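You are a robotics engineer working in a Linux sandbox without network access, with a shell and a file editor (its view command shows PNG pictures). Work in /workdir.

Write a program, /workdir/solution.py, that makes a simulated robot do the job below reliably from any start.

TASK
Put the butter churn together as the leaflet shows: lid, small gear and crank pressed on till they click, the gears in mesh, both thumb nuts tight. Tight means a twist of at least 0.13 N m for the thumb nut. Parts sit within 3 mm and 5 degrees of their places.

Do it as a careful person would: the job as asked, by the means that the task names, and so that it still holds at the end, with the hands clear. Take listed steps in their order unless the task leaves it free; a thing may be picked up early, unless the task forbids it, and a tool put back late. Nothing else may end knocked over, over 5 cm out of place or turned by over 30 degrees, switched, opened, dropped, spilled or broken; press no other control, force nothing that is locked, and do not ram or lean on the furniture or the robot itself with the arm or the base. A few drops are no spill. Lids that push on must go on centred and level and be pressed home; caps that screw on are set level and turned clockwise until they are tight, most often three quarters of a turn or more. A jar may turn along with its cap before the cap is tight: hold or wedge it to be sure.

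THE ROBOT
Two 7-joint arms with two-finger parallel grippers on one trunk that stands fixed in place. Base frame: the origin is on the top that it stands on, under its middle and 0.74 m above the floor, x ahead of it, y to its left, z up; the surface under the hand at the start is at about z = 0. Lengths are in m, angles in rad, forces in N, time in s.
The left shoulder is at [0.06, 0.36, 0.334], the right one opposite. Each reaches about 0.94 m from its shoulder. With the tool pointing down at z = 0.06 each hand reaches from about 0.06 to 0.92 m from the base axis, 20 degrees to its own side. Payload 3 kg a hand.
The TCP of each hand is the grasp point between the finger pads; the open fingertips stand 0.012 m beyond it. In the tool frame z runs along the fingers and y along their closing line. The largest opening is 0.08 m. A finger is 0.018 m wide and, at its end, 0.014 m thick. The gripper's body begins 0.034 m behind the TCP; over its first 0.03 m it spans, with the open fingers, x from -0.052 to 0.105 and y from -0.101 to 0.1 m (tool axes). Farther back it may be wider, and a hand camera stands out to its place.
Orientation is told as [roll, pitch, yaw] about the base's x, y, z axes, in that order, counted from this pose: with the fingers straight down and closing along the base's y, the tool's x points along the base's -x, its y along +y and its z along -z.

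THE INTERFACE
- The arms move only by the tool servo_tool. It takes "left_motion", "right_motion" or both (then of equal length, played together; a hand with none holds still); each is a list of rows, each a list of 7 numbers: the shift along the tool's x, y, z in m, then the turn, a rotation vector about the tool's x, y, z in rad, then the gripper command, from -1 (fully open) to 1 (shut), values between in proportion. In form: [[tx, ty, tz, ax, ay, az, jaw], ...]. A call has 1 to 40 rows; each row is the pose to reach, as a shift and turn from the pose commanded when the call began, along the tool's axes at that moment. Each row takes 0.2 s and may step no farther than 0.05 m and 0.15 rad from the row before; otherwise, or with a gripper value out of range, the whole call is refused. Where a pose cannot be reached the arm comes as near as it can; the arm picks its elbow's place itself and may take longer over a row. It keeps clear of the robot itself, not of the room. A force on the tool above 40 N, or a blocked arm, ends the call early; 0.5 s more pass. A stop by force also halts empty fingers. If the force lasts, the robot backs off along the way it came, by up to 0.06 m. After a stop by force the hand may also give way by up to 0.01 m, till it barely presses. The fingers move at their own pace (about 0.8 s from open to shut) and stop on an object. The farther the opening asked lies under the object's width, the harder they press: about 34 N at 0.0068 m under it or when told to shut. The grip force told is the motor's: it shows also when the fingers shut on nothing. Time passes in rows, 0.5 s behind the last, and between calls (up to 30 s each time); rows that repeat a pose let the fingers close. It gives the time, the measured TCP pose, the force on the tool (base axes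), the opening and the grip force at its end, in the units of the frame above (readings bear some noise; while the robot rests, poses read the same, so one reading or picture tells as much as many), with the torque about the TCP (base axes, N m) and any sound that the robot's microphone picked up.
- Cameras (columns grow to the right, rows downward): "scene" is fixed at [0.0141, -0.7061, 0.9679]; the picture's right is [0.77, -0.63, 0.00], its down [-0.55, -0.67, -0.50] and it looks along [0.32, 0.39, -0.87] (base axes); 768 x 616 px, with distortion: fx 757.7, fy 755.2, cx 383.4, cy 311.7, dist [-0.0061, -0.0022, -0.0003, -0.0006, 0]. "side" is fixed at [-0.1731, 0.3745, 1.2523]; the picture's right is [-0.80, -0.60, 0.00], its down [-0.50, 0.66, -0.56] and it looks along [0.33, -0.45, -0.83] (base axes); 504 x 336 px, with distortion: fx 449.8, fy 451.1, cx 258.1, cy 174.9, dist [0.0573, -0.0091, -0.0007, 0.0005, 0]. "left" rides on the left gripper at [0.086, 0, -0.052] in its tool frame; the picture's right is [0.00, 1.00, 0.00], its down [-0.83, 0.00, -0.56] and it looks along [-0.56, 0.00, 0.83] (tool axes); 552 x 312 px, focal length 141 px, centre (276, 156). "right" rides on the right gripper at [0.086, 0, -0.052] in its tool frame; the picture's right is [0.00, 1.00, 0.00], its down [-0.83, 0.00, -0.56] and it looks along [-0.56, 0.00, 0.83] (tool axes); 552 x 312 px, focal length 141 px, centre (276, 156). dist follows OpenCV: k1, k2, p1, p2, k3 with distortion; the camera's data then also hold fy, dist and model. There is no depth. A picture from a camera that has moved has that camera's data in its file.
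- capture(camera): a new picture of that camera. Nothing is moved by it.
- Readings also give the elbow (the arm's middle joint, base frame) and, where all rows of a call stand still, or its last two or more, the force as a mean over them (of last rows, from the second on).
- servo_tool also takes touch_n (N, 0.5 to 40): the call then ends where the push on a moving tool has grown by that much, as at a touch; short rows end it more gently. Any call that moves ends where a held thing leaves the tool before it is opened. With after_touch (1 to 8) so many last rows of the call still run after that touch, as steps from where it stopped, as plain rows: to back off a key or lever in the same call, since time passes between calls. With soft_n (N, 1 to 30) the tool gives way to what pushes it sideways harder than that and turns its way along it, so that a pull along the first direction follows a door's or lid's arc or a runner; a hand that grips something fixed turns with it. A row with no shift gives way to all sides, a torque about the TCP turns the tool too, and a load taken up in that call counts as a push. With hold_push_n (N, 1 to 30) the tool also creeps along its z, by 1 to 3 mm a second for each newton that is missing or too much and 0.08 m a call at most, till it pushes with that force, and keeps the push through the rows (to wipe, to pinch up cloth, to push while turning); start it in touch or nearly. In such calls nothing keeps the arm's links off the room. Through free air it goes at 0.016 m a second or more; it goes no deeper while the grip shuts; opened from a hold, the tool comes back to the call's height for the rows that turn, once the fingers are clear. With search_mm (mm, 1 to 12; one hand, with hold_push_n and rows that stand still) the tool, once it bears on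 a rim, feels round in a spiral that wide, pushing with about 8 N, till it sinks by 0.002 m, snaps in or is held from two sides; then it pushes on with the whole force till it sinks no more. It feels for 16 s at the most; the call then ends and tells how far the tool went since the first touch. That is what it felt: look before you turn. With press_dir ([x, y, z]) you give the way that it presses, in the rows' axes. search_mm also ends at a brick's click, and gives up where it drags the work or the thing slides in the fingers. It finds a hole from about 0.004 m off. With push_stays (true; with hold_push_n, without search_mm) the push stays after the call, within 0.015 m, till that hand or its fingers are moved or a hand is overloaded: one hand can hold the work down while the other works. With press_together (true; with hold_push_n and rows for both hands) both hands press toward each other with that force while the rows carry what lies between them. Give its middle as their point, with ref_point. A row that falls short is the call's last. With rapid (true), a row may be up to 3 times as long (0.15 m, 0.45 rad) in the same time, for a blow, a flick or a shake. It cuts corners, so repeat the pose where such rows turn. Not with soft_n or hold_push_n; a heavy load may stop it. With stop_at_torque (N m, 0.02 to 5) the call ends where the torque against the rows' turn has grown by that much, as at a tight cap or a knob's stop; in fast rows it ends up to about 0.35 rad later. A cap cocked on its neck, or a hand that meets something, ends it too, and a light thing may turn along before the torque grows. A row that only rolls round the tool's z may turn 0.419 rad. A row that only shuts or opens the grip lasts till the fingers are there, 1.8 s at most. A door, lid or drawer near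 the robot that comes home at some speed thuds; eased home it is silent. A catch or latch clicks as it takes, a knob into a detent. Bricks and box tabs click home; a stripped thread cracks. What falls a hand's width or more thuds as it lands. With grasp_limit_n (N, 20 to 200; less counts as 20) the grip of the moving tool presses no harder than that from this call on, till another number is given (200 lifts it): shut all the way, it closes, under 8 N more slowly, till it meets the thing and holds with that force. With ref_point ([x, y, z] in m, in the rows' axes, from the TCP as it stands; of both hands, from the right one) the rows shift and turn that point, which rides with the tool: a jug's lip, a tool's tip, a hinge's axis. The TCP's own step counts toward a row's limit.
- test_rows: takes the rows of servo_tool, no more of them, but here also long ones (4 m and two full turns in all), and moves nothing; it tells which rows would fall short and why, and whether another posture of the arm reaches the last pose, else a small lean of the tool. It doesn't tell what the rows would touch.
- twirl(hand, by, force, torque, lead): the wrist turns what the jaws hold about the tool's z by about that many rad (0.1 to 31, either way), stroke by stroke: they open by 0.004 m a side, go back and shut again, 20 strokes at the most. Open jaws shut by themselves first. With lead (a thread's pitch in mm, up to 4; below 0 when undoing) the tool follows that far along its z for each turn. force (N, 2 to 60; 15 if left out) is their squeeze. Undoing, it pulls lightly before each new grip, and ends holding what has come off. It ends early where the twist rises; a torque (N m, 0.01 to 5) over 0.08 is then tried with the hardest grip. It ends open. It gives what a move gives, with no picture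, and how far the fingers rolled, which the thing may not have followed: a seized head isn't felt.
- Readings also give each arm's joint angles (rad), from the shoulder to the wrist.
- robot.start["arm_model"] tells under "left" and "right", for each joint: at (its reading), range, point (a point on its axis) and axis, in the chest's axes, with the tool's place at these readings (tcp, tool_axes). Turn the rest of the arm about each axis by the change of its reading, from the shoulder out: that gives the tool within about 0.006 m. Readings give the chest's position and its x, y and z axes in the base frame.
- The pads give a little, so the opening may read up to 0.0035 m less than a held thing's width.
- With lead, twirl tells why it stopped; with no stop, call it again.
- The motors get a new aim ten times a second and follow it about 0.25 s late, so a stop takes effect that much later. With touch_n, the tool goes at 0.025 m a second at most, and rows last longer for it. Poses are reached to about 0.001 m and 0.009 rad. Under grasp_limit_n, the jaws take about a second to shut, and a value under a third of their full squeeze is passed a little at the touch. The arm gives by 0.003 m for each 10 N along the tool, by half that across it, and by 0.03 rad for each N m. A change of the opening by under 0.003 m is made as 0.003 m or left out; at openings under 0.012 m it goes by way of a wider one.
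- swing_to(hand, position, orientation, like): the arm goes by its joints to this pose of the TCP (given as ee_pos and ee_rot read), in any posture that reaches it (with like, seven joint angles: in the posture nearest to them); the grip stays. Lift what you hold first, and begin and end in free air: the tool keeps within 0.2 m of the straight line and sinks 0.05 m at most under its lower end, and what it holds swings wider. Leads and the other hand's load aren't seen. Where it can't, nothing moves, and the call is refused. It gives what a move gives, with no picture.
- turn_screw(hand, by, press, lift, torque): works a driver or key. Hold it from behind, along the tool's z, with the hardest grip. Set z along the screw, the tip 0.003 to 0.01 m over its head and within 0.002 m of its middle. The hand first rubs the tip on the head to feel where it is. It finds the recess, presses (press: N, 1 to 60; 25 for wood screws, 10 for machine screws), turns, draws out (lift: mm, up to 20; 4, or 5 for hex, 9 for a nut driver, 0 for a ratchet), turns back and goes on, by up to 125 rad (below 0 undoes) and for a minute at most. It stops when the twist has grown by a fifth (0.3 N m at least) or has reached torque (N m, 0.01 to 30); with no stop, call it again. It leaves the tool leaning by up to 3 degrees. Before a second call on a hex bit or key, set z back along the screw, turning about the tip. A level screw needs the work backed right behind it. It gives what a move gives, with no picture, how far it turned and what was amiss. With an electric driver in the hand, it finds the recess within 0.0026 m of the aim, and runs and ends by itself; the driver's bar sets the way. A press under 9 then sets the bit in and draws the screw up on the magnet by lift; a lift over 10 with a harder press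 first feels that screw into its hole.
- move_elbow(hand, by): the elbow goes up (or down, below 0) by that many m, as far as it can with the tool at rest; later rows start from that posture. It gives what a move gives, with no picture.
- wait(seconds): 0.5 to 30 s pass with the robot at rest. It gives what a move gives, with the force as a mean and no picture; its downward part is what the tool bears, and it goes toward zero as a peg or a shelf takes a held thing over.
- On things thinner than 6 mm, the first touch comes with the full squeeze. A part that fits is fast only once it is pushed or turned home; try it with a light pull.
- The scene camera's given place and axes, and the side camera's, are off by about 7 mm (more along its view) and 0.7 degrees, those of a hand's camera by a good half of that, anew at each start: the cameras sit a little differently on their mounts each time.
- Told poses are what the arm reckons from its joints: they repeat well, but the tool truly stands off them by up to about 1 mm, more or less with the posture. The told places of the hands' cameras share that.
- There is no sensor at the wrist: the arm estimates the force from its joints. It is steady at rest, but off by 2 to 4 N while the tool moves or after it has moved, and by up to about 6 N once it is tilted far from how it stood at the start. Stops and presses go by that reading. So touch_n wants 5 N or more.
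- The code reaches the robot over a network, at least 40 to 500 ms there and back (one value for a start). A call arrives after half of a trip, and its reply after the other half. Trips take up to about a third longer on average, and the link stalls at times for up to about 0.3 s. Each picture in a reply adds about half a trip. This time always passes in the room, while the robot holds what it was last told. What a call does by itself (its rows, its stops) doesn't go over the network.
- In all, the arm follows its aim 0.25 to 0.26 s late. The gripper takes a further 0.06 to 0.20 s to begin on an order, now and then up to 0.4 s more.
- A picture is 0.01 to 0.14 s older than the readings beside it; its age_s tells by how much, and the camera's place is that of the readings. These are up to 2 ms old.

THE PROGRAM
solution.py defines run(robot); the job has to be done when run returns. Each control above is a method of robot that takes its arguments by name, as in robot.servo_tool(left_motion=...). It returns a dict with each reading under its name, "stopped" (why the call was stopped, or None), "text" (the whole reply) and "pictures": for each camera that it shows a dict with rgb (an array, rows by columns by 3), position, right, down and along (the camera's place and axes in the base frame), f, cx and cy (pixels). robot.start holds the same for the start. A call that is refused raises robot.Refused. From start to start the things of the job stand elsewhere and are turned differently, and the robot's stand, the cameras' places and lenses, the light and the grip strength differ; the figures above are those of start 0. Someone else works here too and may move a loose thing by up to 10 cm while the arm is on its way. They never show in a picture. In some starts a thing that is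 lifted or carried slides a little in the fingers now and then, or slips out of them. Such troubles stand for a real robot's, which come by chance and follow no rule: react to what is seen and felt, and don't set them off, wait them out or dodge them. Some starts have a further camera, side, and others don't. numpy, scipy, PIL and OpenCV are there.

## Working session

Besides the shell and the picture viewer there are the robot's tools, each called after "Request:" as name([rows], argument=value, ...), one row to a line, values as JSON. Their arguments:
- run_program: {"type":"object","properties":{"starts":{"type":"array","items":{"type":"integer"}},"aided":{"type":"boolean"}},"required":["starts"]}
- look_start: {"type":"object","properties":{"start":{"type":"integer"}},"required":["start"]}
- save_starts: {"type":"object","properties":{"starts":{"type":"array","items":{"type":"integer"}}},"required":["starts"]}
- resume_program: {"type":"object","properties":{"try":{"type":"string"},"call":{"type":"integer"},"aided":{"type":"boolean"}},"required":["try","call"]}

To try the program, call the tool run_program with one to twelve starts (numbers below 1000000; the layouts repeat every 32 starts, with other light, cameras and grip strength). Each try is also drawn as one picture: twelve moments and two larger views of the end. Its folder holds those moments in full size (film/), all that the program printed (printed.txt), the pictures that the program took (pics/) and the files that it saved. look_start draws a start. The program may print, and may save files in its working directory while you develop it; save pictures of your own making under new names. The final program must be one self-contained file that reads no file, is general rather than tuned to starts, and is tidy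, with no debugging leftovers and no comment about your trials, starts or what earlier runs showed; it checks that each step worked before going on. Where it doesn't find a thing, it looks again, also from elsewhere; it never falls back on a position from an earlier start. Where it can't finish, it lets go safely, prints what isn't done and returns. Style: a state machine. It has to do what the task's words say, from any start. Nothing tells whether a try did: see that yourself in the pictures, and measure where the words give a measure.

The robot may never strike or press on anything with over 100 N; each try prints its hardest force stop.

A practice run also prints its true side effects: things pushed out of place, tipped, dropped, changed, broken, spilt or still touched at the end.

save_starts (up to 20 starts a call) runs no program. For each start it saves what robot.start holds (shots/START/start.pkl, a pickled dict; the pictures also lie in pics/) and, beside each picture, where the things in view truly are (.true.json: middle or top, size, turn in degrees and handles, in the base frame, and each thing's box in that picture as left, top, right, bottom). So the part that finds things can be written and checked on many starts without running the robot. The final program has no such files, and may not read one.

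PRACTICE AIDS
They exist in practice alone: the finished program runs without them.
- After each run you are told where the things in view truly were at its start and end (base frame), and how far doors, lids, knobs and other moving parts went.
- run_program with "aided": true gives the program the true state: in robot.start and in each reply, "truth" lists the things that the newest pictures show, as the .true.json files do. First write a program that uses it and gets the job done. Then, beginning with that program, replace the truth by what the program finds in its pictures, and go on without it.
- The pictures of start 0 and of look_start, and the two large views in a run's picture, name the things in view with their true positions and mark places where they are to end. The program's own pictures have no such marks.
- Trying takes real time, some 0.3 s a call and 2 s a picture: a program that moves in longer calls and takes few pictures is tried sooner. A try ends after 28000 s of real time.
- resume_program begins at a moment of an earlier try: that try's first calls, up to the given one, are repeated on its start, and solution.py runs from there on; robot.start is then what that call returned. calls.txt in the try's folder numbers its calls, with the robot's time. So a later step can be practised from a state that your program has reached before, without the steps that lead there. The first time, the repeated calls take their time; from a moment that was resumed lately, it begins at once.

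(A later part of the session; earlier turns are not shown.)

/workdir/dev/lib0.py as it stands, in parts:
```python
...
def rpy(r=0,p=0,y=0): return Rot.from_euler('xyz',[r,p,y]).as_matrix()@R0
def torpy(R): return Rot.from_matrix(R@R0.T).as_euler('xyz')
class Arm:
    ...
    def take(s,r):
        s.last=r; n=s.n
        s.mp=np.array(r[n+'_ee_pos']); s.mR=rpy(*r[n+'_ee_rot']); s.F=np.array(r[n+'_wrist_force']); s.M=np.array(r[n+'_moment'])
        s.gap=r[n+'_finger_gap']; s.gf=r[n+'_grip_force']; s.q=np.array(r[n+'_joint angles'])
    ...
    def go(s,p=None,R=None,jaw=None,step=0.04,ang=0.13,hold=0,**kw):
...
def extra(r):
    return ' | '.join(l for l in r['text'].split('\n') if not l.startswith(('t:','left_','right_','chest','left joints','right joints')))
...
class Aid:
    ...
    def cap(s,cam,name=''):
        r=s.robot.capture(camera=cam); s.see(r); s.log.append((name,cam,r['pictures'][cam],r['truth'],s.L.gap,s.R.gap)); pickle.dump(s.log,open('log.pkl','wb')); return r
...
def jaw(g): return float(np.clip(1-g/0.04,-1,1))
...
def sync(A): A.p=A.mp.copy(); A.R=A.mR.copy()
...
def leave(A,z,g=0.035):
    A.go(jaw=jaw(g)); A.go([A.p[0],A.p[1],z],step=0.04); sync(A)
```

View /workdir/dev/m.png

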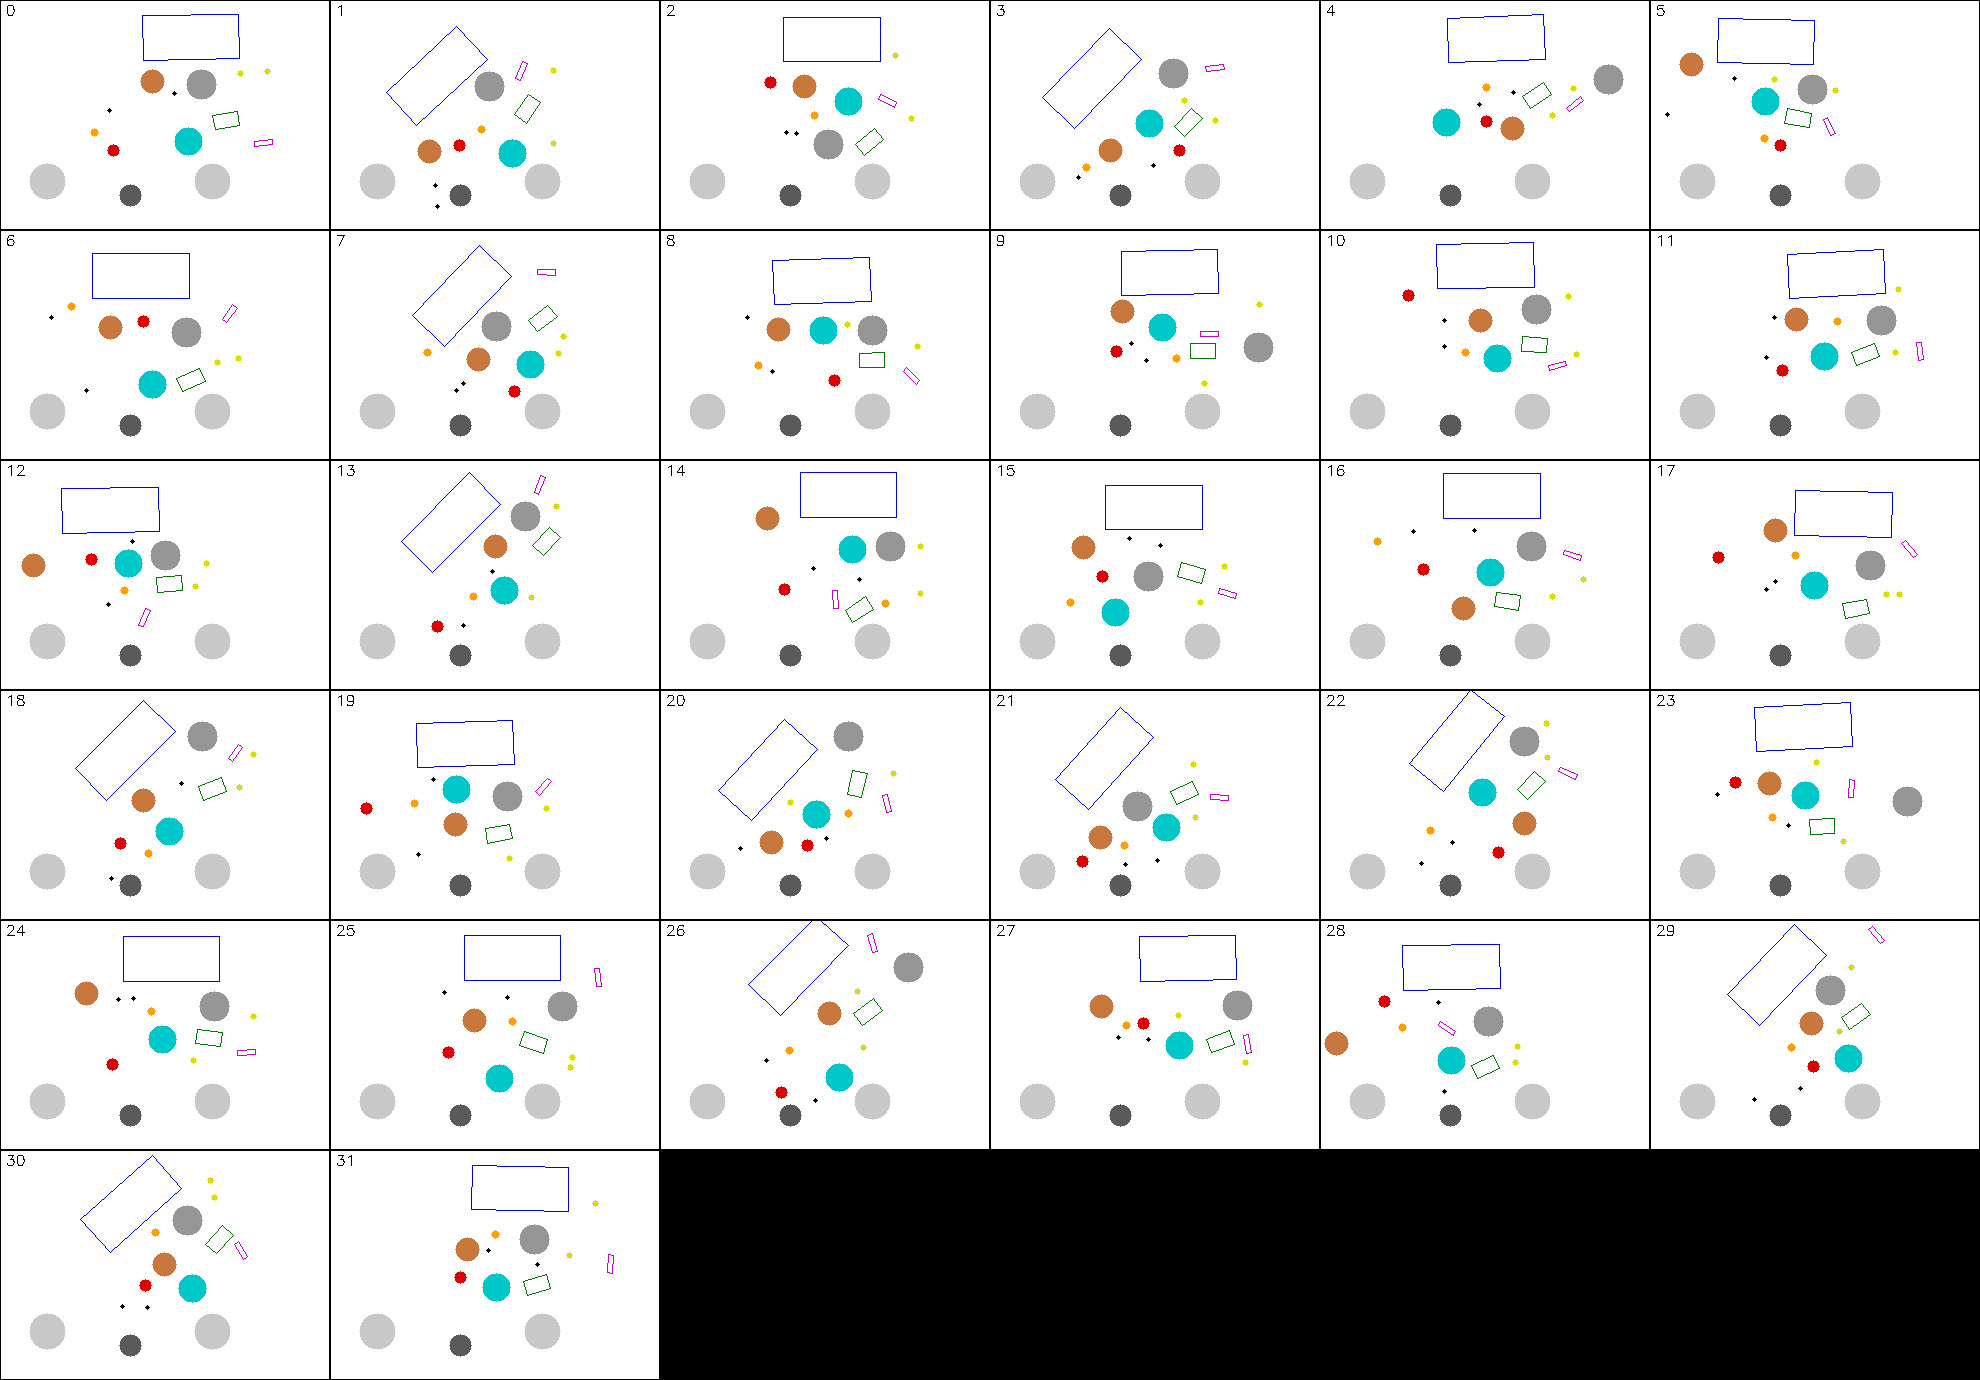

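```bash
cd /workdir && cat dev/ex9.py; cat runs/014_start28/printed.txt | cut -c1-260 | tail -50; tail -30 runs/014_start28/calls.txt | cut -c1-200
```

```text
def rollrows(a0,a1,z,jw,step=0.415):
    n=max(1,int(np.ceil(abs(a1-a0)/step))); return [[0,0,z,0,0,float(a0+(a1-a0)*k/n),jw] for k in range(1,n+1)]
def run(robot):
    a=Aid(robot); L=a.L; sync(L); a.cap('scene'); print(a.T.keys())
    D=np.radians; op=jaw(0.033); L.jaw=op
    def rv(rows,tag,**k):
        r=robot.servo_tool(left_motion=rows,**k); L.take(r); sh(L,tag); return r
    def look(t): a.cap('left',t); a.tell('thumb nut','butter churn jar')
    L.go([0.2258,-0.047,0.1875],rpy(0,0,D(48)),hold=1); sh(L,'at'); print(L.last['text'])
    for k in range(3):
        rv([[0,0,0,0,0,0,1]],'shut',grasp_limit_n=200)
        r=rv([[0,0,0,0,0,0,1]]*4+rollrows(0,5.3,0,1,0.2),'turn',stop_at_torque=0.3,hold_push_n=15); look('turn')
        if r['stopped']: break
        rv([[0,0,0,0,0,0,op]],'open'); sync(L); z=L.mp[2]
        rv(rollrows(0,-5.3,0,op),'back'); sync(L); L.go([0.2258,-0.047,0.1872],rpy(0,0,D(48)))
    rv([[0,0,0,0,0,0,1]]*4,'press',hold_push_n=20,push_stays=True)
    for i in range(8):
        rv(rollrows(0,0.05,0,1)*3,'step',hold_push_n=20)
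        if i%2: look('step')
    L.jaw=1; sync(L); leave(L,0.26,0.04); sh(L,'free'); look('nut on')
    # crank
    y=D(56); c=np.array([0.376,0.013,0]); ex=Rz(y)@[1,0,0]; ek=Rz(y)@[0,-1,0]
    knob=c+ex*0.028+ek*0.009
    R1=rpy(0,D(-15),D(146)); P=knob+[0,0,0.0115]
    L.go([P[0],P[1],0.26],rpy(0,0,D(-90)),step=0.05); L.go(R=rpy(0,0,D(-170))); L.go(R=R1,jaw=jaw(0.045)); L.go(P-R1[:,2]*0.06); a.cap('left','crank pre'); exact(L,P-R1[:,2]*0.004,step=0.01); L.go(jaw=1); sh(L,'knob')
    L.go(L.p+[0,0,0.1]); a.cap('left','crank held'); a.tell('butter churn crank')
    R2=rpy(0,D(57),D(159)); Q=np.array([0.45,0.22,0.1])
    L.go(Q,R2); sh(L,'turned'); print(L.q); a.cap('left','crank turned'); a.tell('butter churn crank')
    L.go([Q[0],Q[1],0.045]); L.go([Q[0],Q[1],0.02],step=0.004,touch_n=6); sh(L,'stand'); a.cap('left','crank down'); a.tell('butter churn crank')
    L.go(jaw=jaw(0.04)); L.go(L.p+[0,0,0.1]); sync(L);  a.cap('left','crank stands'); a.tell('butter churn crank')
    L.go(L.p+[0,0,0.05],rpy(0,0,D(-120))); a.cap('left','crank stands'); a.tell('butter churn crank')
    c=a.c('butter churn crank'); y=a.yaw('butter churn crank'); hub=c-Rz(y)@[0.0295,0,0]
    yy=wrap(y-D(-100),np.pi)+D(-100)
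    pick(L,hub,0.016,rpy(0,0,yy),up=0.25,open_=0.04); a.cap('left','crank held'); a.tell('butter churn crank','large gear')
    g=a.c('large gear')
    L.go([g[0],g[1],0.25]); exact(L,[g[0],g[1],0.225]); a.cap('left','crank over'); a.tell('butter churn crank','large gear')
    L.go([g[0],g[1],0.2],step=0.004,touch_n=8); sh(L,'crank touch'); a.cap('left','crank touch'); a.tell('butter churn crank','large gear')
    for n in (10,20,30):
        push(L,n,8); a.cap('left','crank push'); a.tell('butter churn crank','large gear')
    leave(L,0.28); a.cap('left','crank on'); a.tell('butter churn crank','large gear')
     thumb nut [0.185, -0.041, 0.178] -16.0 0 [0.171, 0.185]
     thumb nut [0.23, -0.285, 0.007] 145.0 0 [0.0, 0.013]
     butter churn jar [0.194, 0.0, 0.063] -171.0 0 [0.0, 0.125]
step: t=285.2 p=[223.1 -49.  146.7] rpy=[ 0.3 -0.5 26. ] F=[-5.5  0.6 18.8] M=[ 0.56 -0.05  0.39] gap=0.0 gf=34.3 stops so far: 1, the hardest at 40 N
step: t=286.4 p=[223.4 -48.3 146.7] rpy=[ 0.5 -0.4 22.9] F=[-5.9  1.6 19.1] M=[ 0.41 -0.06  0.26] gap=0.0 gf=33.9 stops so far: 1, the hardest at 40 N
     thumb nut [0.186, -0.036, 0.178] -22.0 0 [0.172, 0.185]
     thumb nut [0.23, -0.285, 0.007] 145.0 0 [0.0, 0.013]
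     butter churn jar [0.199, 0.004, 0.063] -177.0 0 [0.0, 0.126]
step: t=288.0 p=[223.4 -48.2 146.7] rpy=[ 0.6 -0.4 20. ] F=[-5.1  3.4 21.6] M=[ 0.55 -0.09  0.2 ] gap=0.0 gf=33.5 stops so far: 1, the hardest at 40 N
step: t=289.3 p=[223.7 -48.5 146.8] rpy=[ 0.8 -0.4 17.2] F=[-3.4  4.4 19.6] M=[0.52 0.11 0.19] gap=0.0 gf=34.1 stops so far: 1, the hardest at 40 N
     thumb nut [0.188, -0.033, 0.178] -28.0 1 [0.172, 0.185]
     thumb nut [0.23, -0.285, 0.007] 145.0 0 [0.0, 0.013]
     butter churn jar [0.204, 0.007, 0.063] 178.0 1 [0.0, 0.127]
step: t=290.7 p=[223.9 -48.5 146.9] rpy=[ 0.8 -0.4 14. ] F=[-6.1  4.1 21.5] M=[ 0.58 -0.03  0.16] gap=0.0 gf=34.4 stops so far: 1, the hardest at 40 N
step: t=292.0 p=[223.9 -48.4 146.8] rpy=[ 0.8 -0.4 11.5] F=[-3.3  6.2 19. ] M=[0.3  0.14 0.18] gap=0.0 gf=34.2 stops so far: 1, the hardest at 40 N
     thumb nut [0.19, -0.029, 0.179] -34.0 1 [0.172, 0.185]
     thumb nut [0.23, -0.285, 0.007] 145.0 0 [0.0, 0.013]
     butter churn jar [0.21, 0.009, 0.064] 172.0 1 [0.0, 0.128]
free: t=295.9 p=[224.3 -47.  253. ] rpy=[ 0.1  0.1 10.9] F=[ 0.6  0.6 -1.2] M=[-0.01  0.01 -0.05] gap=0.04 gf=0.1 stops so far: 1, the hardest at 40 N
     thumb nut [0.188, -0.012, 0.178] -97.0 0 [0.171, 0.184]
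     thumb nut [0.23, -0.285, 0.007] 145.0 0 [0.0, 0.013]
     butter churn jar [0.207, 0.025, 0.063] 174.0 0 [0.0, 0.125]
knob: t=311.7 p=[400.   31.2  15.5] rpy=[  0.2 -14.8 146. ] F=[ 0.9 -0.2 -0.6] M=[ 0.06  0.04 -0.03] gap=0.0209 gf=43.6 stops so far: 1, the hardest at 40 N
     butter churn crank [0.376, 0.014, 0.112] 56.0 81 [0.096, 0.128]
turned: t=318.2 p=[446.1 207.  101.4] rpy=[ -0.6  51.7 157.9] F=[ 0.8 -0.8 -1.4] M=[ 0.07 -0.03  0.14] gap=0.0209 gf=44.3 left hand out of reach, approached as far as the arm can: row 10 (row 10: joint 5 at its end (1 is at the shoulder); short by 0.015 m and 
[-1.494  1.295  1.187  2.812 -2.855  0.853 -1.635]
     butter churn crank [0.435, 0.181, 0.09] 66.0 14 [0.068, 0.112]
stand: t=320.4 p=[446.3 206.1  97.3] rpy=[ -0.5  51.1 157.8] F=[ 0.6 -1.  -1.7] M=[ 0.17 -0.08  0.17] gap=0.0209 gf=44.4 left hand out of reach, approached as far as the arm can: row 2 (row 2: joint 5 at its end (1 is at the shoulder); short by 0.005 m and 0.0
     butter churn crank [0.435, 0.181, 0.086] 65.0 15 [0.064, 0.109]
     butter churn crank [0.416, 0.198, 0.012] 80.0 81 [-0.004, 0.028]
     butter churn crank [0.416, 0.198, 0.012] 80.0 81 [-0.004, 0.028]
grip: t=333.7 p=[411.5 168.1  15.6] rpy=[   0.5   -0.2 -100.2] F=[ 1.7 -1.8  0.4] M=[0.22 0.15 0.  ] gap=0.0158 gf=43.4 stops so far: 1, the hardest at 40 N
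     butter churn crank [0.403, 0.199, 0.245] 80.0 91 [0.234, 0.257]
     large gear [0.239, 0.008, 0.171] 139.0 1 [0.142, 0.2]
     butter churn crank [0.232, 0.038, 0.22] 80.0 90 [0.209, 0.232]
     large gear [0.239, 0.008, 0.171] 139.0 1 [0.142, 0.2]
crank touch: t=343.6 p=[238.3   7.6 214.6] rpy=[  0.    0.1 -99.7] F=[ 1.1  0.9 -0.5] M=[-0.23  0.14  0.1 ] gap=0.0158 gf=43.7 stops so far: 1, the hardest at 40 N | stopped in row 5 (left hand): the force on the tool changed by as much as was asked; the comma
     butter churn crank [0.232, 0.038, 0.21] 80.0 90 [0.199, 0.222]
     large gear [0.239, 0.008, 0.171] 139.0 0 [0.142, 0.199]
push 10 {}: t=346.1 p=[238.2   7.5 214.6] rpy=[ -0.1  -0.1 -99.7] F=[-0.7 -0.4  7.4] M=[-0.09  0.08  0.09] gap=0.0158 gf=43.8 stops so far: 1, the hardest at 40 N
     butter churn crank [0.232, 0.038, 0.21] 80.0 90 [0.199, 0.221]
     large gear [0.239, 0.008, 0.171] 139.0 0 [0.142, 0.199]
push 20 {}: t=348.6 p=[239.    6.6 214.6] rpy=[ -0.1  -0.1 -99.7] F=[-1.5  2.2 18.5] M=[0.03 0.13 0.11] gap=0.0158 gf=44.4 heard: pop | stops so far: 1, the hardest at 40 N
     butter churn crank [0.232, 0.037, 0.21] 80.0 90 [0.199, 0.221]
     large gear [0.239, 0.007, 0.171] 139.0 1 [0.142, 0.199]
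push 30 {}: t=351.1 p=[239.    6.4 214.5] rpy=[ -0.1  -0.2 -99.7] F=[-1.2  3.  28.8] M=[0.15 0.21 0.04] gap=0.0158 gf=43.7 stops so far: 1, the hardest at 40 N
     butter churn crank [0.232, 0.036, 0.21] 80.0 90 [0.199, 0.221]
     large gear [0.24, 0.007, 0.171] 140.0 1 [0.142, 0.199]
     butter churn crank [0.45, 0.017, 0.012] -163.0 81 [-0.004, 0.028]
     large gear [0.239, 0.007, 0.171] 140.0 0 [0.142, 0.199]
203 320.4 s servo_tool
204 320.5 s capture
205 321.7 s servo_tool
206 322.9 s servo_tool
207 323.1 s capture
208 326.9 s servo_tool
209 327.1 s capture
210 328.0 s servo_tool
211 329.3 s servo_tool
212 331.2 s servo_tool
213 332.5 s servo_tool
214 333.7 s servo_tool
215 335.7 s servo_tool
216 335.9 s capture
217 338.6 s servo_tool
218 340.2 s servo_tool
219 341.0 s servo_tool
220 341.8 s servo_tool
221 342.0 s capture
222 343.6 s servo_tool
223 343.8 s capture
224 346.1 s servo_tool
225 346.2 s capture
226 348.6 s servo_tool
227 348.7 s capture
228 351.1 s servo_tool
229 351.3 s capture
230 353.0 s servo_tool
231 354.0 s servo_tool
232 354.2 s capture
```

```bash
cd /workdir && cat dev/ex8.py; cat runs/013_start28/printed.txt | cut -c1-220 | tail -60; sed -n 150,175p runs/013_start28/calls.txt; head -30 runs/014_start28/printed.txt | cut -c1-330
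```

```text
def rollrows(a0,a1,z,jw,step=0.415):
    n=max(1,int(np.ceil(abs(a1-a0)/step))); return [[0,0,z,0,0,float(a0+(a1-a0)*k/n),jw] for k in range(1,n+1)]
def run(robot):
    a=Aid(robot); L=a.L; sync(L); a.cap('scene'); print(a.T.keys())
    j=np.array([0.2366,-0.0067,0]); ly=np.radians(-105.2)
    at=lambda x,y:j+Rz(ly)@[x,y,0]
    D=np.radians
    a.R.go([0.3,-0.65,0.4],step=0.05)
    pick(L,[0.298,-0.294],0.0155,rpy(0,0,D(-105)),up=0.23,open_=0.045)
    if L.gap<0.01: return
    s=at(0.042,0)
    L.go([s[0],s[1],0.23],rpy(0,0,D(-105)),step=0.05)
    key="left joints allow a turn about the tool's z of"
    lim=L.last[key]; print(lim)
    b=min(lim)+0.1
    r=robot.servo_tool(left_motion=rollrows(0,b,0,1)); L.take(r); sync(L); R=rpy(0,0,torpy(L.R)[2])
    exact(L,[s[0],s[1],0.208],R); sh(L,'over'); print(L.q, L.last[key])
    L.go([s[0],s[1],0.180],step=0.003,touch_n=8); sh(L,'nut touch'); a.cap('left','nut touch'); a.tell('thumb nut')
    sync(L); op=jaw(0.033); S=5.39
    for i in range(6):
        rows=[[0,0,0,0,0,0,1],[0,0,0.0012,0,0,0,1]]+rollrows(0,S,0.0012,1)
        r=robot.servo_tool(left_motion=rows,stop_at_torque=0.3,grasp_limit_n=25); L.take(r); sh(L,'stroke'); print(L.q)
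        if r['stopped']: break
        rows=[[0,0,0,0,0,0,op]]+rollrows(0,-S,0,op)+[[0,0,-0.0003,0,0,-S,op]]
        r=robot.servo_tool(left_motion=rows); L.take(r); sh(L,'back'); print(L.q)
    a.cap('left','fast'); a.tell('thumb nut','butter churn jar','butter churn lid')
    r=robot.servo_tool(left_motion=[[0,0,0,0,0,0,1],[0,0,0.002,0,0,0,1]]+rollrows(0,3,0.002,1),stop_at_torque=0.15); L.take(r); sh(L,'stroke')
    r=robot.servo_tool(left_motion=[[0,0,0,0,0,0,op]]+rollrows(0,-3,0,op)+[[0,0,-0.0015,0,0,-3,op]]); L.take(r); sh(L,'back')
    r=robot.servo_tool(left_motion=[[0,0,0,0,0,0,1],[0,0,0.003,0,0,0,1]]); L.take(r); sh(L,'shut')
    r=robot.servo_tool(left_motion=rollrows(0,4.8,0,1,0.12),stop_at_torque=0.1); L.take(r); sh(L,'slow')
    a.cap('left','slow'); a.tell('thumb nut','butter churn jar','butter churn lid')
    for i in range(8):
        r=robot.servo_tool(left_motion=rollrows(0,0.04,0,1)); L.take(r); sh(L,'step')
    a.cap('left','tight'); a.tell('thumb nut','butter churn jar','butter churn lid')
    L.jaw=1; sync(L); leave(L,0.26,0.04); sh(L,'free'); a.cap('left','nut on'); a.tell('thumb nut','butter churn jar','butter churn lid')
grip: t=177.6 p=[ 297.6 -294.3   15.7] rpy=[-1.000e-01  0.000e+00 -1.051e+02] F=[ 1.4 -1.   1. ] M=[ 0.19  0.03 -0.02] gap=0.0238 gf=43.8 stops so far: 1, the hardest at 40 N
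[3.142, -2.793]
over: t=186.0 p=[225.8 -47.3 208.2] rpy=[-0.1 -0.5 48.6] F=[ 1.1 -0.1 -2.1] M=[ 0.02  0.15 -0.02] gap=0.0238 gf=44.1 stops so far: 1, the hardest at 40 N
[ 1.049 -0.126  0.14   2.571  0.012  0.696  2.026] [5.76, 0.0]
nut touch: t=187.7 p=[225.7 -47.5 199.3] rpy=[-0.1 -0.5 48.6] F=[ 0.5 -0.2  0.7] M=[ 0.09  0.05 -0.01] gap=0.0238 gf=44.1 stops so far: 1, the hardest at 40 N | stopped in row 5 (left hand): the force on the tool changed
     thumb nut [0.225, -0.048, 0.19] -155.0 1 [0.184, 0.197]
     thumb nut [0.23, -0.285, 0.007] 145.0 0 [0.0, 0.013]
stroke: t=192.1 p=[225.4 -47.1 198.4] rpy=[-0.1 -0.  99.9] F=[ 1.1 -0.9 -1. ] M=[ 0.11  0.06 -0.02] gap=0.0241 gf=27.2 stops so far: 1, the hardest at 40 N
[ 1.358 -0.105 -0.175  2.58  -0.033  0.665 -3.33 ]
back: t=196.0 p=[225.7 -47.  198.8] rpy=[-0.3 -0.4 48.4] F=[ 1.3  0.1 -0.1] M=[ 0.05  0.16 -0.05] gap=0.0331 gf=0.1 stops so far: 1, the hardest at 40 N
[ 1.035 -0.105  0.154  2.58   0.012  0.665  2.023]
stroke: t=201.8 p=[225.5 -47.  198. ] rpy=[ 0.   0.  99.3] F=[0.5 0.5 2.6] M=[0.03 0.07 0.07] gap=0.0238 gf=26.1 stops so far: 1, the hardest at 40 N
[ 1.342 -0.103 -0.161  2.58  -0.026  0.663 -3.346]
back: t=205.7 p=[225.9 -46.9 196.9] rpy=[ 0.  -0.4 48.4] F=[ 1.3 -1.5 -0.2] M=[0.08 0.   0.17] gap=0.0328 gf=0.0 stops so far: 1, the hardest at 40 N
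[ 1.035 -0.099  0.152  2.578  0.012  0.665  2.023]
stroke: t=209.9 p=[225.6 -46.9 196.2] rpy=[-0.1  0.1 99.6] F=[ 0.6 -0.4 -0.7] M=[0.08 0.13 0.06] gap=0.0234 gf=25.6 stops so far: 1, the hardest at 40 N
[ 1.351 -0.099 -0.169  2.583 -0.03   0.656 -3.339]
back: t=213.8 p=[225.8 -47.  196.4] rpy=[-0.1 -0.4 48.7] F=[-0.5 -0.4 -1.6] M=[ 0.02 -0.05  0.02] gap=0.0335 gf=0.0 stops so far: 1, the hardest at 40 N
[ 1.033 -0.099  0.155  2.58   0.012  0.66   2.028]
stroke: t=218.5 p=[225.6 -47.  195.4] rpy=[-0.2 -0.2 99.4] F=[ 1.2 -1.  -0.2] M=[0.05 0.11 0.07] gap=0.0238 gf=25.5 stops so far: 1, the hardest at 40 N
[ 1.344 -0.096 -0.161  2.58  -0.031  0.66  -3.339]
back: t=222.4 p=[225.9 -47.  195.3] rpy=[-0.1 -0.3 48.5] F=[ 1.6 -1.  -0.4] M=[0.08 0.03 0.09] gap=0.0335 gf=0.1 stops so far: 1, the hardest at 40 N
[ 1.049 -0.096  0.138  2.581  0.012  0.656  2.023]
stroke: t=226.6 p=[225.6 -46.9 194.7] rpy=[-0.2  0.  99.4] F=[0.6 0.  0. ] M=[0.08 0.   0.03] gap=0.0238 gf=25.6 stops so far: 1, the hardest at 40 N
[ 1.227 -0.094 -0.042  2.583 -0.01   0.653 -3.355]
back: t=230.5 p=[225.8 -46.8 195.1] rpy=[-0.1 -0.4 48.5] F=[ 0.5 -1.5 -0.4] M=[ 0.2   0.05 -0.04] gap=0.0328 gf=0.1 stops so far: 1, the hardest at 40 N
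[ 0.946 -0.098  0.243  2.581  0.026  0.656  2.014]
stroke: t=235.4 p=[225.7 -46.7 194.2] rpy=[-0.1  0.  99.5] F=[1.7 0.  3.2] M=[0.12 0.12 0.07] gap=0.0234 gf=26.0 stops so far: 1, the hardest at 40 N
[ 1.267 -0.094 -0.084  2.583 -0.017  0.653 -3.349]
back: t=239.2 p=[226.  -46.8 194.6] rpy=[-0.3 -0.3 48.5] F=[ 0.5  0.3 -0.2] M=[-0.01  0.04  0.05] gap=0.0335 gf=0.0 stops so far: 1, the hardest at 40 N
[ 0.993 -0.096  0.194  2.583  0.019  0.651  2.018]
     thumb nut [0.226, -0.047, 0.179] 150.0 0 [0.173, 0.186]
     thumb nut [0.23, -0.285, 0.007] 145.0 0 [0.0, 0.013]
     butter churn jar [0.237, -0.007, 0.063] -173.0 0 [0.0, 0.125]
     butter churn lid [0.237, -0.007, 0.151] -105.0 0 [0.117, 0.185]
stroke: t=243.1 p=[225.6 -47.7 193.6] rpy=[ 1.000e-01  2.000e-01 -1.236e+02] F=[0.8 3.  4. ] M=[-0.05  0.1   0.03] gap=0.0234 gf=26.0 stops so far: 1, the hardest at 40 N
back: t=246.3 p=[226.1 -47.3 193.4] rpy=[-0.3 -0.3 48.4] F=[ 0.8  0.1 -0.8] M=[ 0.01  0.03 -0.01] gap=0.0335 gf=0.0 stops so far: 1, the hardest at 40 N
shut: t=248.0 p=[225.9 -47.3 193.4] rpy=[-0.3 -0.3 48.3] F=[-0.9  2.5  6.7] M=[0.1  0.03 0.  ] gap=0.0238 gf=25.8 stops so far: 1, the hardest at 40 N
slow: t=250.1 p=[226.  -47.3 193.2] rpy=[ 0.  -0.5 11.8] F=[0.8 0.6 0.4] M=[-0.03  0.1   0.08] gap=0.0234 gf=25.6 stops so far: 1, the hardest at 40 N | stopped in row 6 (left hand): the torque grew by the amount asked; 
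     thumb nut [0.226, -0.047, 0.179] -58.0 0 [0.172, 0.185]
     thumb nut [0.23, -0.285, 0.007] 145.0 0 [0.0, 0.013]
     butter churn jar [0.237, -0.007, 0.063] -173.0 0 [0.0, 0.125]
     butter churn lid [0.237, -0.007, 0.151] -105.0 0 [0.117, 0.185]
step: t=251.2 p=[226.  -47.3 193.2] rpy=[ 0.  -0.5  9.6] F=[ 1.7 -0.5  0.2] M=[0.13 0.13 0.03] gap=0.0234 gf=25.4 stops so far: 1, the hardest at 40 N
step: t=252.1 p=[226.  -47.3 193.2] rpy=[ 0.  -0.4  7.3] F=[3.  1.  1.3] M=[-0.01  0.25 -0.02] gap=0.0234 gf=25.2 stops so far: 1, the hardest at 40 N
step: t=253.0 p=[226.  -47.3 193.2] rpy=[ 0.  -0.4  4.9] F=[ 0.7  0.5 -0.4] M=[0.04 0.06 0.03] gap=0.0234 gf=25.2 stops so far: 1, the hardest at 40 N
step: t=253.8 p=[226.  -47.4 193.2] rpy=[ 0.  -0.4  2.7] F=[0.5 0.1 0. ] M=[0.01 0.01 0.03] gap=0.0234 gf=25.2 stops so far: 1, the hardest at 40 N
step: t=254.7 p=[226.  -47.4 193.2] rpy=[ 0.  -0.4  0.5] F=[ 1.8 -0.2 -1.2] M=[0.01 0.13 0.03] gap=0.0234 gf=25.4 stops so far: 1, the hardest at 40 N
step: t=255.5 p=[226.  -47.4 193.2] rpy=[ 0.  -0.4 -1.8] F=[ 0.3 -0.8 -0.8] M=[ 0.08 -0.07 -0.01] gap=0.0234 gf=25.5 stops so far: 1, the hardest at 40 N
step: t=256.4 p=[226.  -47.4 193.2] rpy=[ 0.  -0.4 -4.2] F=[ 0.8  0.7 -0.9] M=[-0.09 -0.07  0.02] gap=0.0234 gf=25.2 stops so far: 1, the hardest at 40 N
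step: t=257.3 p=[226.  -47.4 193.1] rpy=[ 0.  -0.4 -6.4] F=[0.9 0.  1.2] M=[ 0.01 -0.09  0.07] gap=0.0234 gf=25.7 stops so far: 1, the hardest at 40 N
     thumb nut [0.226, -0.047, 0.179] -76.0 0 [0.172, 0.185]
     thumb nut [0.23, -0.285, 0.007] 145.0 0 [0.0, 0.013]
     butter churn jar [0.237, -0.007, 0.063] -173.0 0 [0.0, 0.125]
     butter churn lid [0.237, -0.007, 0.151] -105.0 0 [0.117, 0.185]
free: t=259.9 p=[225.8 -47.5 260.5] rpy=[ 0.  -0.5 -6.4] F=[ 1.4  0.  -0.6] M=[-0.04  0.19  0.08] gap=0.0396 gf=0.1 stops so far: 1, the hardest at 40 N
     thumb nut [0.226, -0.047, 0.179] -76.0 0 [0.172, 0.185]
     thumb nut [0.23, -0.285, 0.007] 145.0 0 [0.0, 0.013]
     butter churn jar [0.237, -0.007, 0.063] -173.0 0 [0.0, 0.125]
     butter churn lid [0.237, -0.007, 0.151] -105.0 0 [0.117, 0.185]
150 250.1 s servo_tool
151 250.3 s capture
152 251.2 s servo_tool
153 252.1 s servo_tool
154 253.0 s servo_tool
155 253.8 s servo_tool
156 254.7 s servo_tool
157 255.5 s servo_tool
158 256.4 s servo_tool
159 257.3 s servo_tool
160 257.4 s capture
161 258.7 s servo_tool
162 259.9 s servo_tool
163 260.1 s capture
dict_keys(['butter churn jar', 'maple paddle', 'large gear', 'gear bridge', 'black sleeve', 'butter churn lid', 'small gear', 'thumb nut', 'butter churn crank', 'butter churn leaflet'])
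at: t=261.4 p=[226.1 -47.6 188. ] rpy=[ 0.3 -0.2 48. ] F=[ 0.7 -0.9 -0.5] M=[0.13 0.07 0.13] gap=0.0346 gf=0.0 stops so far: 1, the hardest at 40 N
t: 261.4
left_ee_pos: [0.2261, -0.0476, 0.188]
left_ee_rot: [0.005, -0.003, 0.838]
left_wrist_force: [0.7, -0.9, -0.5]
left_moment: [0.13, 0.07, 0.13]
left_finger_gap: 0.0346
left_grip_force: 0.0
left_joint angles: [0.845, -0.079, 0.344, 2.58, 0.042, 0.642, 1.991]
left_elbow: [0.074, 0.3023, 0.655]
right_ee_pos: [0.2996, -0.65, 0.3999]
right_ee_rot: [0.0, 0.0, 0.0]
right_wrist_force: [-0.2, 0.9, 1.2]
right_moment: [0.0, -0.1, 0.05]
right_finger_gap: 0.0799
right_grip_force: 0.1
right_joint angles: [-0.288, -0.66, -0.483, 2.442, -0.298, 1.314, -0.602]
right_elbow: [-0.081, -0.3581, 0.628]
left joints allow a turn about the tool's z of: [5.585, 0.0]
chest position: [0.0001, -0.0002, 0.3339]
chest axes: [[1.0, 0.0, 0.0], [0.0, 1.0, 0.0], [0.0, 0.0, 1.0]]
stops so far: 1, the hardest at 40 N
shut: t=262.6 p=[225.9 -47.5 188. ] rpy=[ 0.2 -0.2 47.9] F=[ 0.   0.5 -0.5] M=[0.07 0.07 0.13] gap=0.0238 gf=43.4 stops so far: 1, the hardest at 40 N
turn: t=269.5 p=[225.8 -47.5 186.6] rpy=[-1.000e-01  1.000e-01  1.043e+02] F=[-0.8  3.7 13.6] M=[0.03 0.38 0.06] gap=0.0238 gf=43.9 stops so far: 1, the hardest at 40 N
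     thumb nut [0.226, -0.048, 0.178] -20.0 0 [0.171, 0.184]
     thumb nut [0.23, -0.285, 0.007] 145.0 0 [0.0, 0.013]
     butter churn jar [0.237, -0.007, 0.063] -172.0 0 [0.0, 0.125]
open: t=271.2 p=[225.8 -47.5 186.6] rpy=[-1.000e-01  1.000e-01  1.043e+02] F=[ 1.8 -0.7 -1.4] M=[0.13 0.16 0.03] gap=0.0328 gf=0.0 stops so far: 1, the hardest at 40 N
back: t=274.9 p=[226.4 -47.6 181.1] rpy=[-0.1 -0.1 48.3] F=[ 0.8 -3.3  1.5] M=[0.02 0.03 0.01] gap=0.0335 gf=0.1 stops so far: 1, the hardest at 40 N
```

```bash
cd /workdir && cat > dev/ex11.py <<'EOF'
def rollrows(a0,a1,z,jw,step=0.415):
    n=max(1,int(np.ceil(abs(a1-a0)/step))); return [[0,0,z,0,0,float(a0+(a1-a0)*k/n),jw] for k in range(1,n+1)]
def run(robot):
    a=Aid(robot); L=a.L; sync(L); a.cap('scene')
    D=np.radians; op=jaw(0.033); L.jaw=op
    def rv(rows,tag,**k):
        r=robot.servo_tool(left_motion=rows,**k); L.take(r); print(tag,L.last['t'],np.round(L.mp*1e3,1),round(np.degrees(torpy(L.mR)[2]),1),L.F,L.M,L.gap,extra(r)[:90].replace('stops so far: 1, the hardest at 40 N','')); return r
    def look(t):
        a.cap('left',t); print('   ',[(t['name'][-3:],t['centre'],t['yaw'],t['tilt']) for n in ('thumb nut','butter churn jar','butter churn lid') for t in a.T[n] if t['centre'][2]>0.05])
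    L.go([0.2258,-0.047,0.1875],rpy(0,0,D(48)),hold=1)
    rv([[0,0,0,0,0,0,1]],'shut',grasp_limit_n=200)
    rv([[0,0,0.004,0,0,0,1]]+rollrows(0,5.3,0.004,1),'stroke',stop_at_torque=0.3); look('s')
    rv([[0,0,0,0,0,0,op]]+[[0,0,-0.004,0,0,0,op]]+rollrows(0,-5.3,-0.004,op),'back')
    sync(L); L.go([0.2258,-0.047,0.1870],rpy(0,0,D(48)),hold=1)
    rv([[0,0,0,0,0,0,1]],'shut')
    rv([[0,0,0.006,0,0,0,1]]*3,'press')
    for i in range(20):
        rv(rollrows(0,0.15,0,1)*3,'step')
        if i%3==2: look('step')
        if L.M[2]>0.3: break
    look('end')
    for i in range(4):
        rv(rollrows(0,0.05,0,1)*3,'step')
    look('end')
    r=robot.wait(seconds=2); L.take(r); print(L.F,L.M)
    rv([[0,0,0,0,0,0,op]]+[[0,0,-0.006,0,0,0,op]]*2,'open'); look('open')
    r=robot.twirl(hand='left',by=1.0,force=20,torque=0.2,lead=1.0); L.take(r); print(r['t'],extra(r)); look('twirl')
    L.jaw=op; sync(L); leave(L,0.26,0.04); look('nut on')
EOF
cat dev/lib0.py dev/ex11.py > solution.py
```

```text
(no output)
```

Request:
resume_program(try="013_start28", call=161, aided=true)

```text
start 28: the program ran to its end; ended at 316 s after 44 calls; force stops 0; side effects: none; picture: runs/016_start28/film.png
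truly, at the start (base frame, m): butter churn jar middle [0.237, -0.006, 0.063], turned -173.0 degrees; maple paddle middle [0.312, 0.494, 0.074], turned 115.0 degrees; large gear middle [0.494, 0.283, 0.029], turned 149.0 degrees; gear bridge middle [0.21, -0.154, 0.005], turned -66.0 degrees; black sleeve middle [0.488, 0.05, 0.016], turned -161.0 degrees; black sleeve middle [0.102, 0.024, 0.016], turned -124.0 degrees; butter churn lid middle [0.406, -0.167, 0.034], turned -61.0 degrees; small gear middle [0.379, 0.205, 0.008], turned 114.0 degrees; thumb nut middle [0.298, -0.294, 0.007], turned 51.0 degrees; thumb nut middle [0.23, -0.285, 0.007], turned 145.0 degrees; butter churn crank middle [0.376, 0.013, 0.012], turned 56.0 degrees; butter churn leaflet middle [0.643, -0.007, 0.133], turned -89.0 degrees
truly, at the end (base frame, m): butter churn jar middle [0.243, -0.007, 0.063], turned -180.0 degrees; maple paddle middle [0.242, -0.008, 0.082], turned 43.0 degrees; large gear middle [0.276, -0.021, 0.171], turned 148.0 degrees; gear bridge middle [0.261, -0.016, 0.167], turned -112.0 degrees; black sleeve middle [0.226, -0.046, 0.146], turned -126.0 degrees; black sleeve middle [0.259, 0.031, 0.146], turned -91.0 degrees; butter churn lid middle [0.243, -0.007, 0.151], turned -112.0 degrees; small gear middle [0.242, -0.008, 0.151], turned 110.0 degrees; thumb nut middle [0.227, -0.046, 0.178], turned -142.0 degrees; thumb nut middle [0.23, -0.285, 0.007], turned 145.0 degrees; butter churn crank middle [0.376, 0.013, 0.012], turned 56.0 degrees; butter churn leaflet middle [0.644, -0.007, 0.133], turned -89.0 degrees
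 ('jar', [0.237, -0.007, 0.063], -172.0, 0), ('lid', [0.237, -0.007, 0.151], -105.0, 0)]
step 283.1 [226.1 -47.7 187.3] -12.2 [-2.   2.4 12.9] [0.14 0.22 0.  ] 0.0238 
step 284.3 [226.1 -47.7 187.3] -20.7 [-2.7  1.  14.1] [0.18 0.04 0.03] 0.0238 
step 285.6 [226.1 -47.8 187.2] -29.5 [-2.6 -0.2 14.8] [0.41 0.01 0.09] 0.0238 
    [('nut', [0.226, -0.048, 0.178], -98.0, 0), ('jar', [0.237, -0.007, 0.063], -172.0, 0), ('lid', [0.237, -0.007, 0.151], -105.0, 0)]
step 287.1 [226.1 -47.9 187. ] -37.8 [-1.8  2.4 13.8] [0.19 0.04 0.19] 0.0238 
step 288.3 [226.1 -47.9 187. ] -46.5 [-2.3  0.5 12. ] [0.19 0.12 0.16] 0.0238 
step 289.6 [226.1 -47.9 187. ] -54.8 [-1.2  1.5 11.1] [-0.03  0.24  0.16] 0.0238 
    [('nut', [0.226, -0.048, 0.178], -124.0, 0), ('jar', [0.237, -0.007, 0.063], -172.0, 0), ('lid', [0.237, -0.007, 0.151], -105.0, 0)]
step 291.0 [226.2 -48.  186.8] -63.5 [-3.6  0.9 10. ] [-0.03  0.07  0.23] 0.0238 
step 292.3 [226.2 -48.5 186.2] -72.0 [-1.8  1.   9.1] [-0.02  0.23  0.14] 0.0241 
step 293.5 [226.2 -48.3 185.7] -81.2 [-1.5  1.   8. ] [-0.03 -0.05 -0.01] 0.0238 
    [('nut', [0.226, -0.048, 0.178], -131.0, 0), ('jar', [0.237, -0.007, 0.063], -172.0, 0), ('lid', [0.237, -0.007, 0.151], -105.0, 0)]
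step 295.0 [226.1 -48.4 185.2] -89.2 [-2.7 -3.8  6. ] [-0.01 -0.11  0.35] 0.0234 
    [('nut', [0.226, -0.048, 0.178], -132.0, 0), ('jar', [0.237, -0.007, 0.063], -172.0, 0), ('lid', [0.237, -0.007, 0.151], -105.0, 0)]
step 296.5 [225.9 -48.4 185.2] -92.0 [-2.1  0.2  8.1] [0.03 0.04 0.29] 0.0234 
step 297.8 [226.  -47.6 185.3] -94.9 [0.2 1.3 6.3] [0.06 0.12 0.23] 0.0234 
step 299.0 [226.2 -47.3 184.9] -97.7 [-0.6  2.2  8. ] [0.12 0.02 0.27] 0.0234 
step 300.3 [226.7 -47.2 184.9] -100.6 [-0.6  1.8  6.9] [0.12 0.07 0.13] 0.0234 
    [('nut', [0.227, -0.046, 0.178], -142.0, 0), ('jar', [0.243, -0.007, 0.063], -179.0, 0), ('lid', [0.243, -0.007, 0.151], -112.0, 0)]
[-0.1  2.   6.6] [0.1  0.1  0.07]
open 305.1 [226.4 -46.9 187.5] -101.2 [ 0.2 -0.3 -2.3] [ 0.07  0.01 -0.08] 0.0335 
    [('nut', [0.227, -0.046, 0.178], -142.0, 0), ('jar', [0.243, -0.007, 0.063], -179.0, 0), ('lid', [0.243, -0.007, 0.151], -112.0, 0)]
313.4 stops so far: 1, the hardest at 40 N | fingers rolled: 0.995 | strokes: 1
    [('nut', [0.227, -0.046, 0.178], -142.0, 0), ('jar', [0.243, -0.007, 0.063], -180.0, 0), ('lid', [0.243, -0.007, 0.151], -112.0, 0)]
    [('nut', [0.227, -0.046, 0.178], -142.0, 0), ('jar', [0.243, -0.007, 0.063], -180.0, 0), ('lid', [0.243, -0.007, 0.151], -112.0, 0)]
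```

```bash
cd /workdir && head -22 runs/016_start28/printed.txt | cut -c1-200
```

```text
shut 262.6 [225.8 -47.5 187.9] 47.9 [ 0.2 -0.1 -0.6] [ 0.07 -0.01  0.1 ] 0.0238 
stroke 266.1 [225.7 -47.5 186.8] 104.2 [-0.6  3.   7.1] [-0.02  0.12  0.05] 0.0238 
    [('nut', [0.226, -0.048, 0.178], -20.0, 0), ('jar', [0.237, -0.007, 0.063], -172.0, 0), ('lid', [0.237, -0.007, 0.151], -105.0, 0)]
back 270.6 [225.7 -47.  187.1] 48.1 [-0.2 -0.7 -0.8] [0.16 0.06 0.05] 0.0328 
shut 272.6 [225.9 -47.3 187.6] 47.9 [-0.1 -0.6 -0.6] [0.15 0.11 0.07] 0.0238 
press 273.9 [226.  -47.5 187.5] 47.9 [-2.9  4.8 15.2] [0.32 0.22 0.08] 0.0238 
step 275.1 [226.  -47.5 187.5] 39.3 [-3.4  2.6 15.2] [ 0.14 -0.06  0.05] 0.0238 
step 276.4 [226.  -47.5 187.5] 30.6 [-2.   1.4 15.1] [ 0.1   0.25 -0.09] 0.0238 
step 277.7 [226.1 -47.6 187.5] 22.1 [-2.7  2.7 15. ] [ 0.2   0.12 -0.07] 0.0238 
    [('nut', [0.226, -0.048, 0.178], -46.0, 0), ('jar', [0.237, -0.007, 0.063], -172.0, 0), ('lid', [0.237, -0.007, 0.151], -105.0, 0)]
step 279.1 [226.1 -47.6 187.4] 13.3 [-2.4  1.7 13.5] [0.17 0.15 0.06] 0.0238 
step 280.4 [226.1 -47.6 187.4] 4.6 [-2.   1.3 13.8] [0.17 0.15 0.09] 0.0238 
step 281.6 [226.1 -47.7 187.4] -4.0 [-2.4  1.9 13.4] [ 0.15  0.04 -0.04] 0.0238 
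    [('nut', [0.226, -0.048, 0.178], -72.0, 0), ('jar', [0.237, -0.007, 0.063], -172.0, 0), ('lid', [0.237, -0.007, 0.151], -105.0, 0)]
step 283.1 [226.1 -47.7 187.3] -12.2 [-2.   2.4 12.9] [0.14 0.22 0.  ] 0.0238 
step 284.3 [226.1 -47.7 187.3] -20.7 [-2.7  1.  14.1] [0.18 0.04 0.03] 0.0238 
step 285.6 [226.1 -47.8 187.2] -29.5 [-2.6 -0.2 14.8] [0.41 0.01 0.09] 0.0238 
    [('nut', [0.226, -0.048, 0.178], -98.0, 0), ('jar', [0.237, -0.007, 0.063], -172.0, 0), ('lid', [0.237, -0.007, 0.151], -105.0, 0)]
step 287.1 [226.1 -47.9 187. ] -37.8 [-1.8  2.4 13.8] [0.19 0.04 0.19] 0.0238 
step 288.3 [226.1 -47.9 187. ] -46.5 [-2.3  0.5 12. ] [0.19 0.12 0.16] 0.0238 
step 289.6 [226.1 -47.9 187. ] -54.8 [-1.2  1.5 11.1] [-0.03  0.24  0.16] 0.0238 
    [('nut', [0.226, -0.048, 0.178], -124.0, 0), ('jar', [0.237, -0.007, 0.063], -172.0, 0), ('lid', [0.237, -0.007, 0.151], -105.0, 0)]
```

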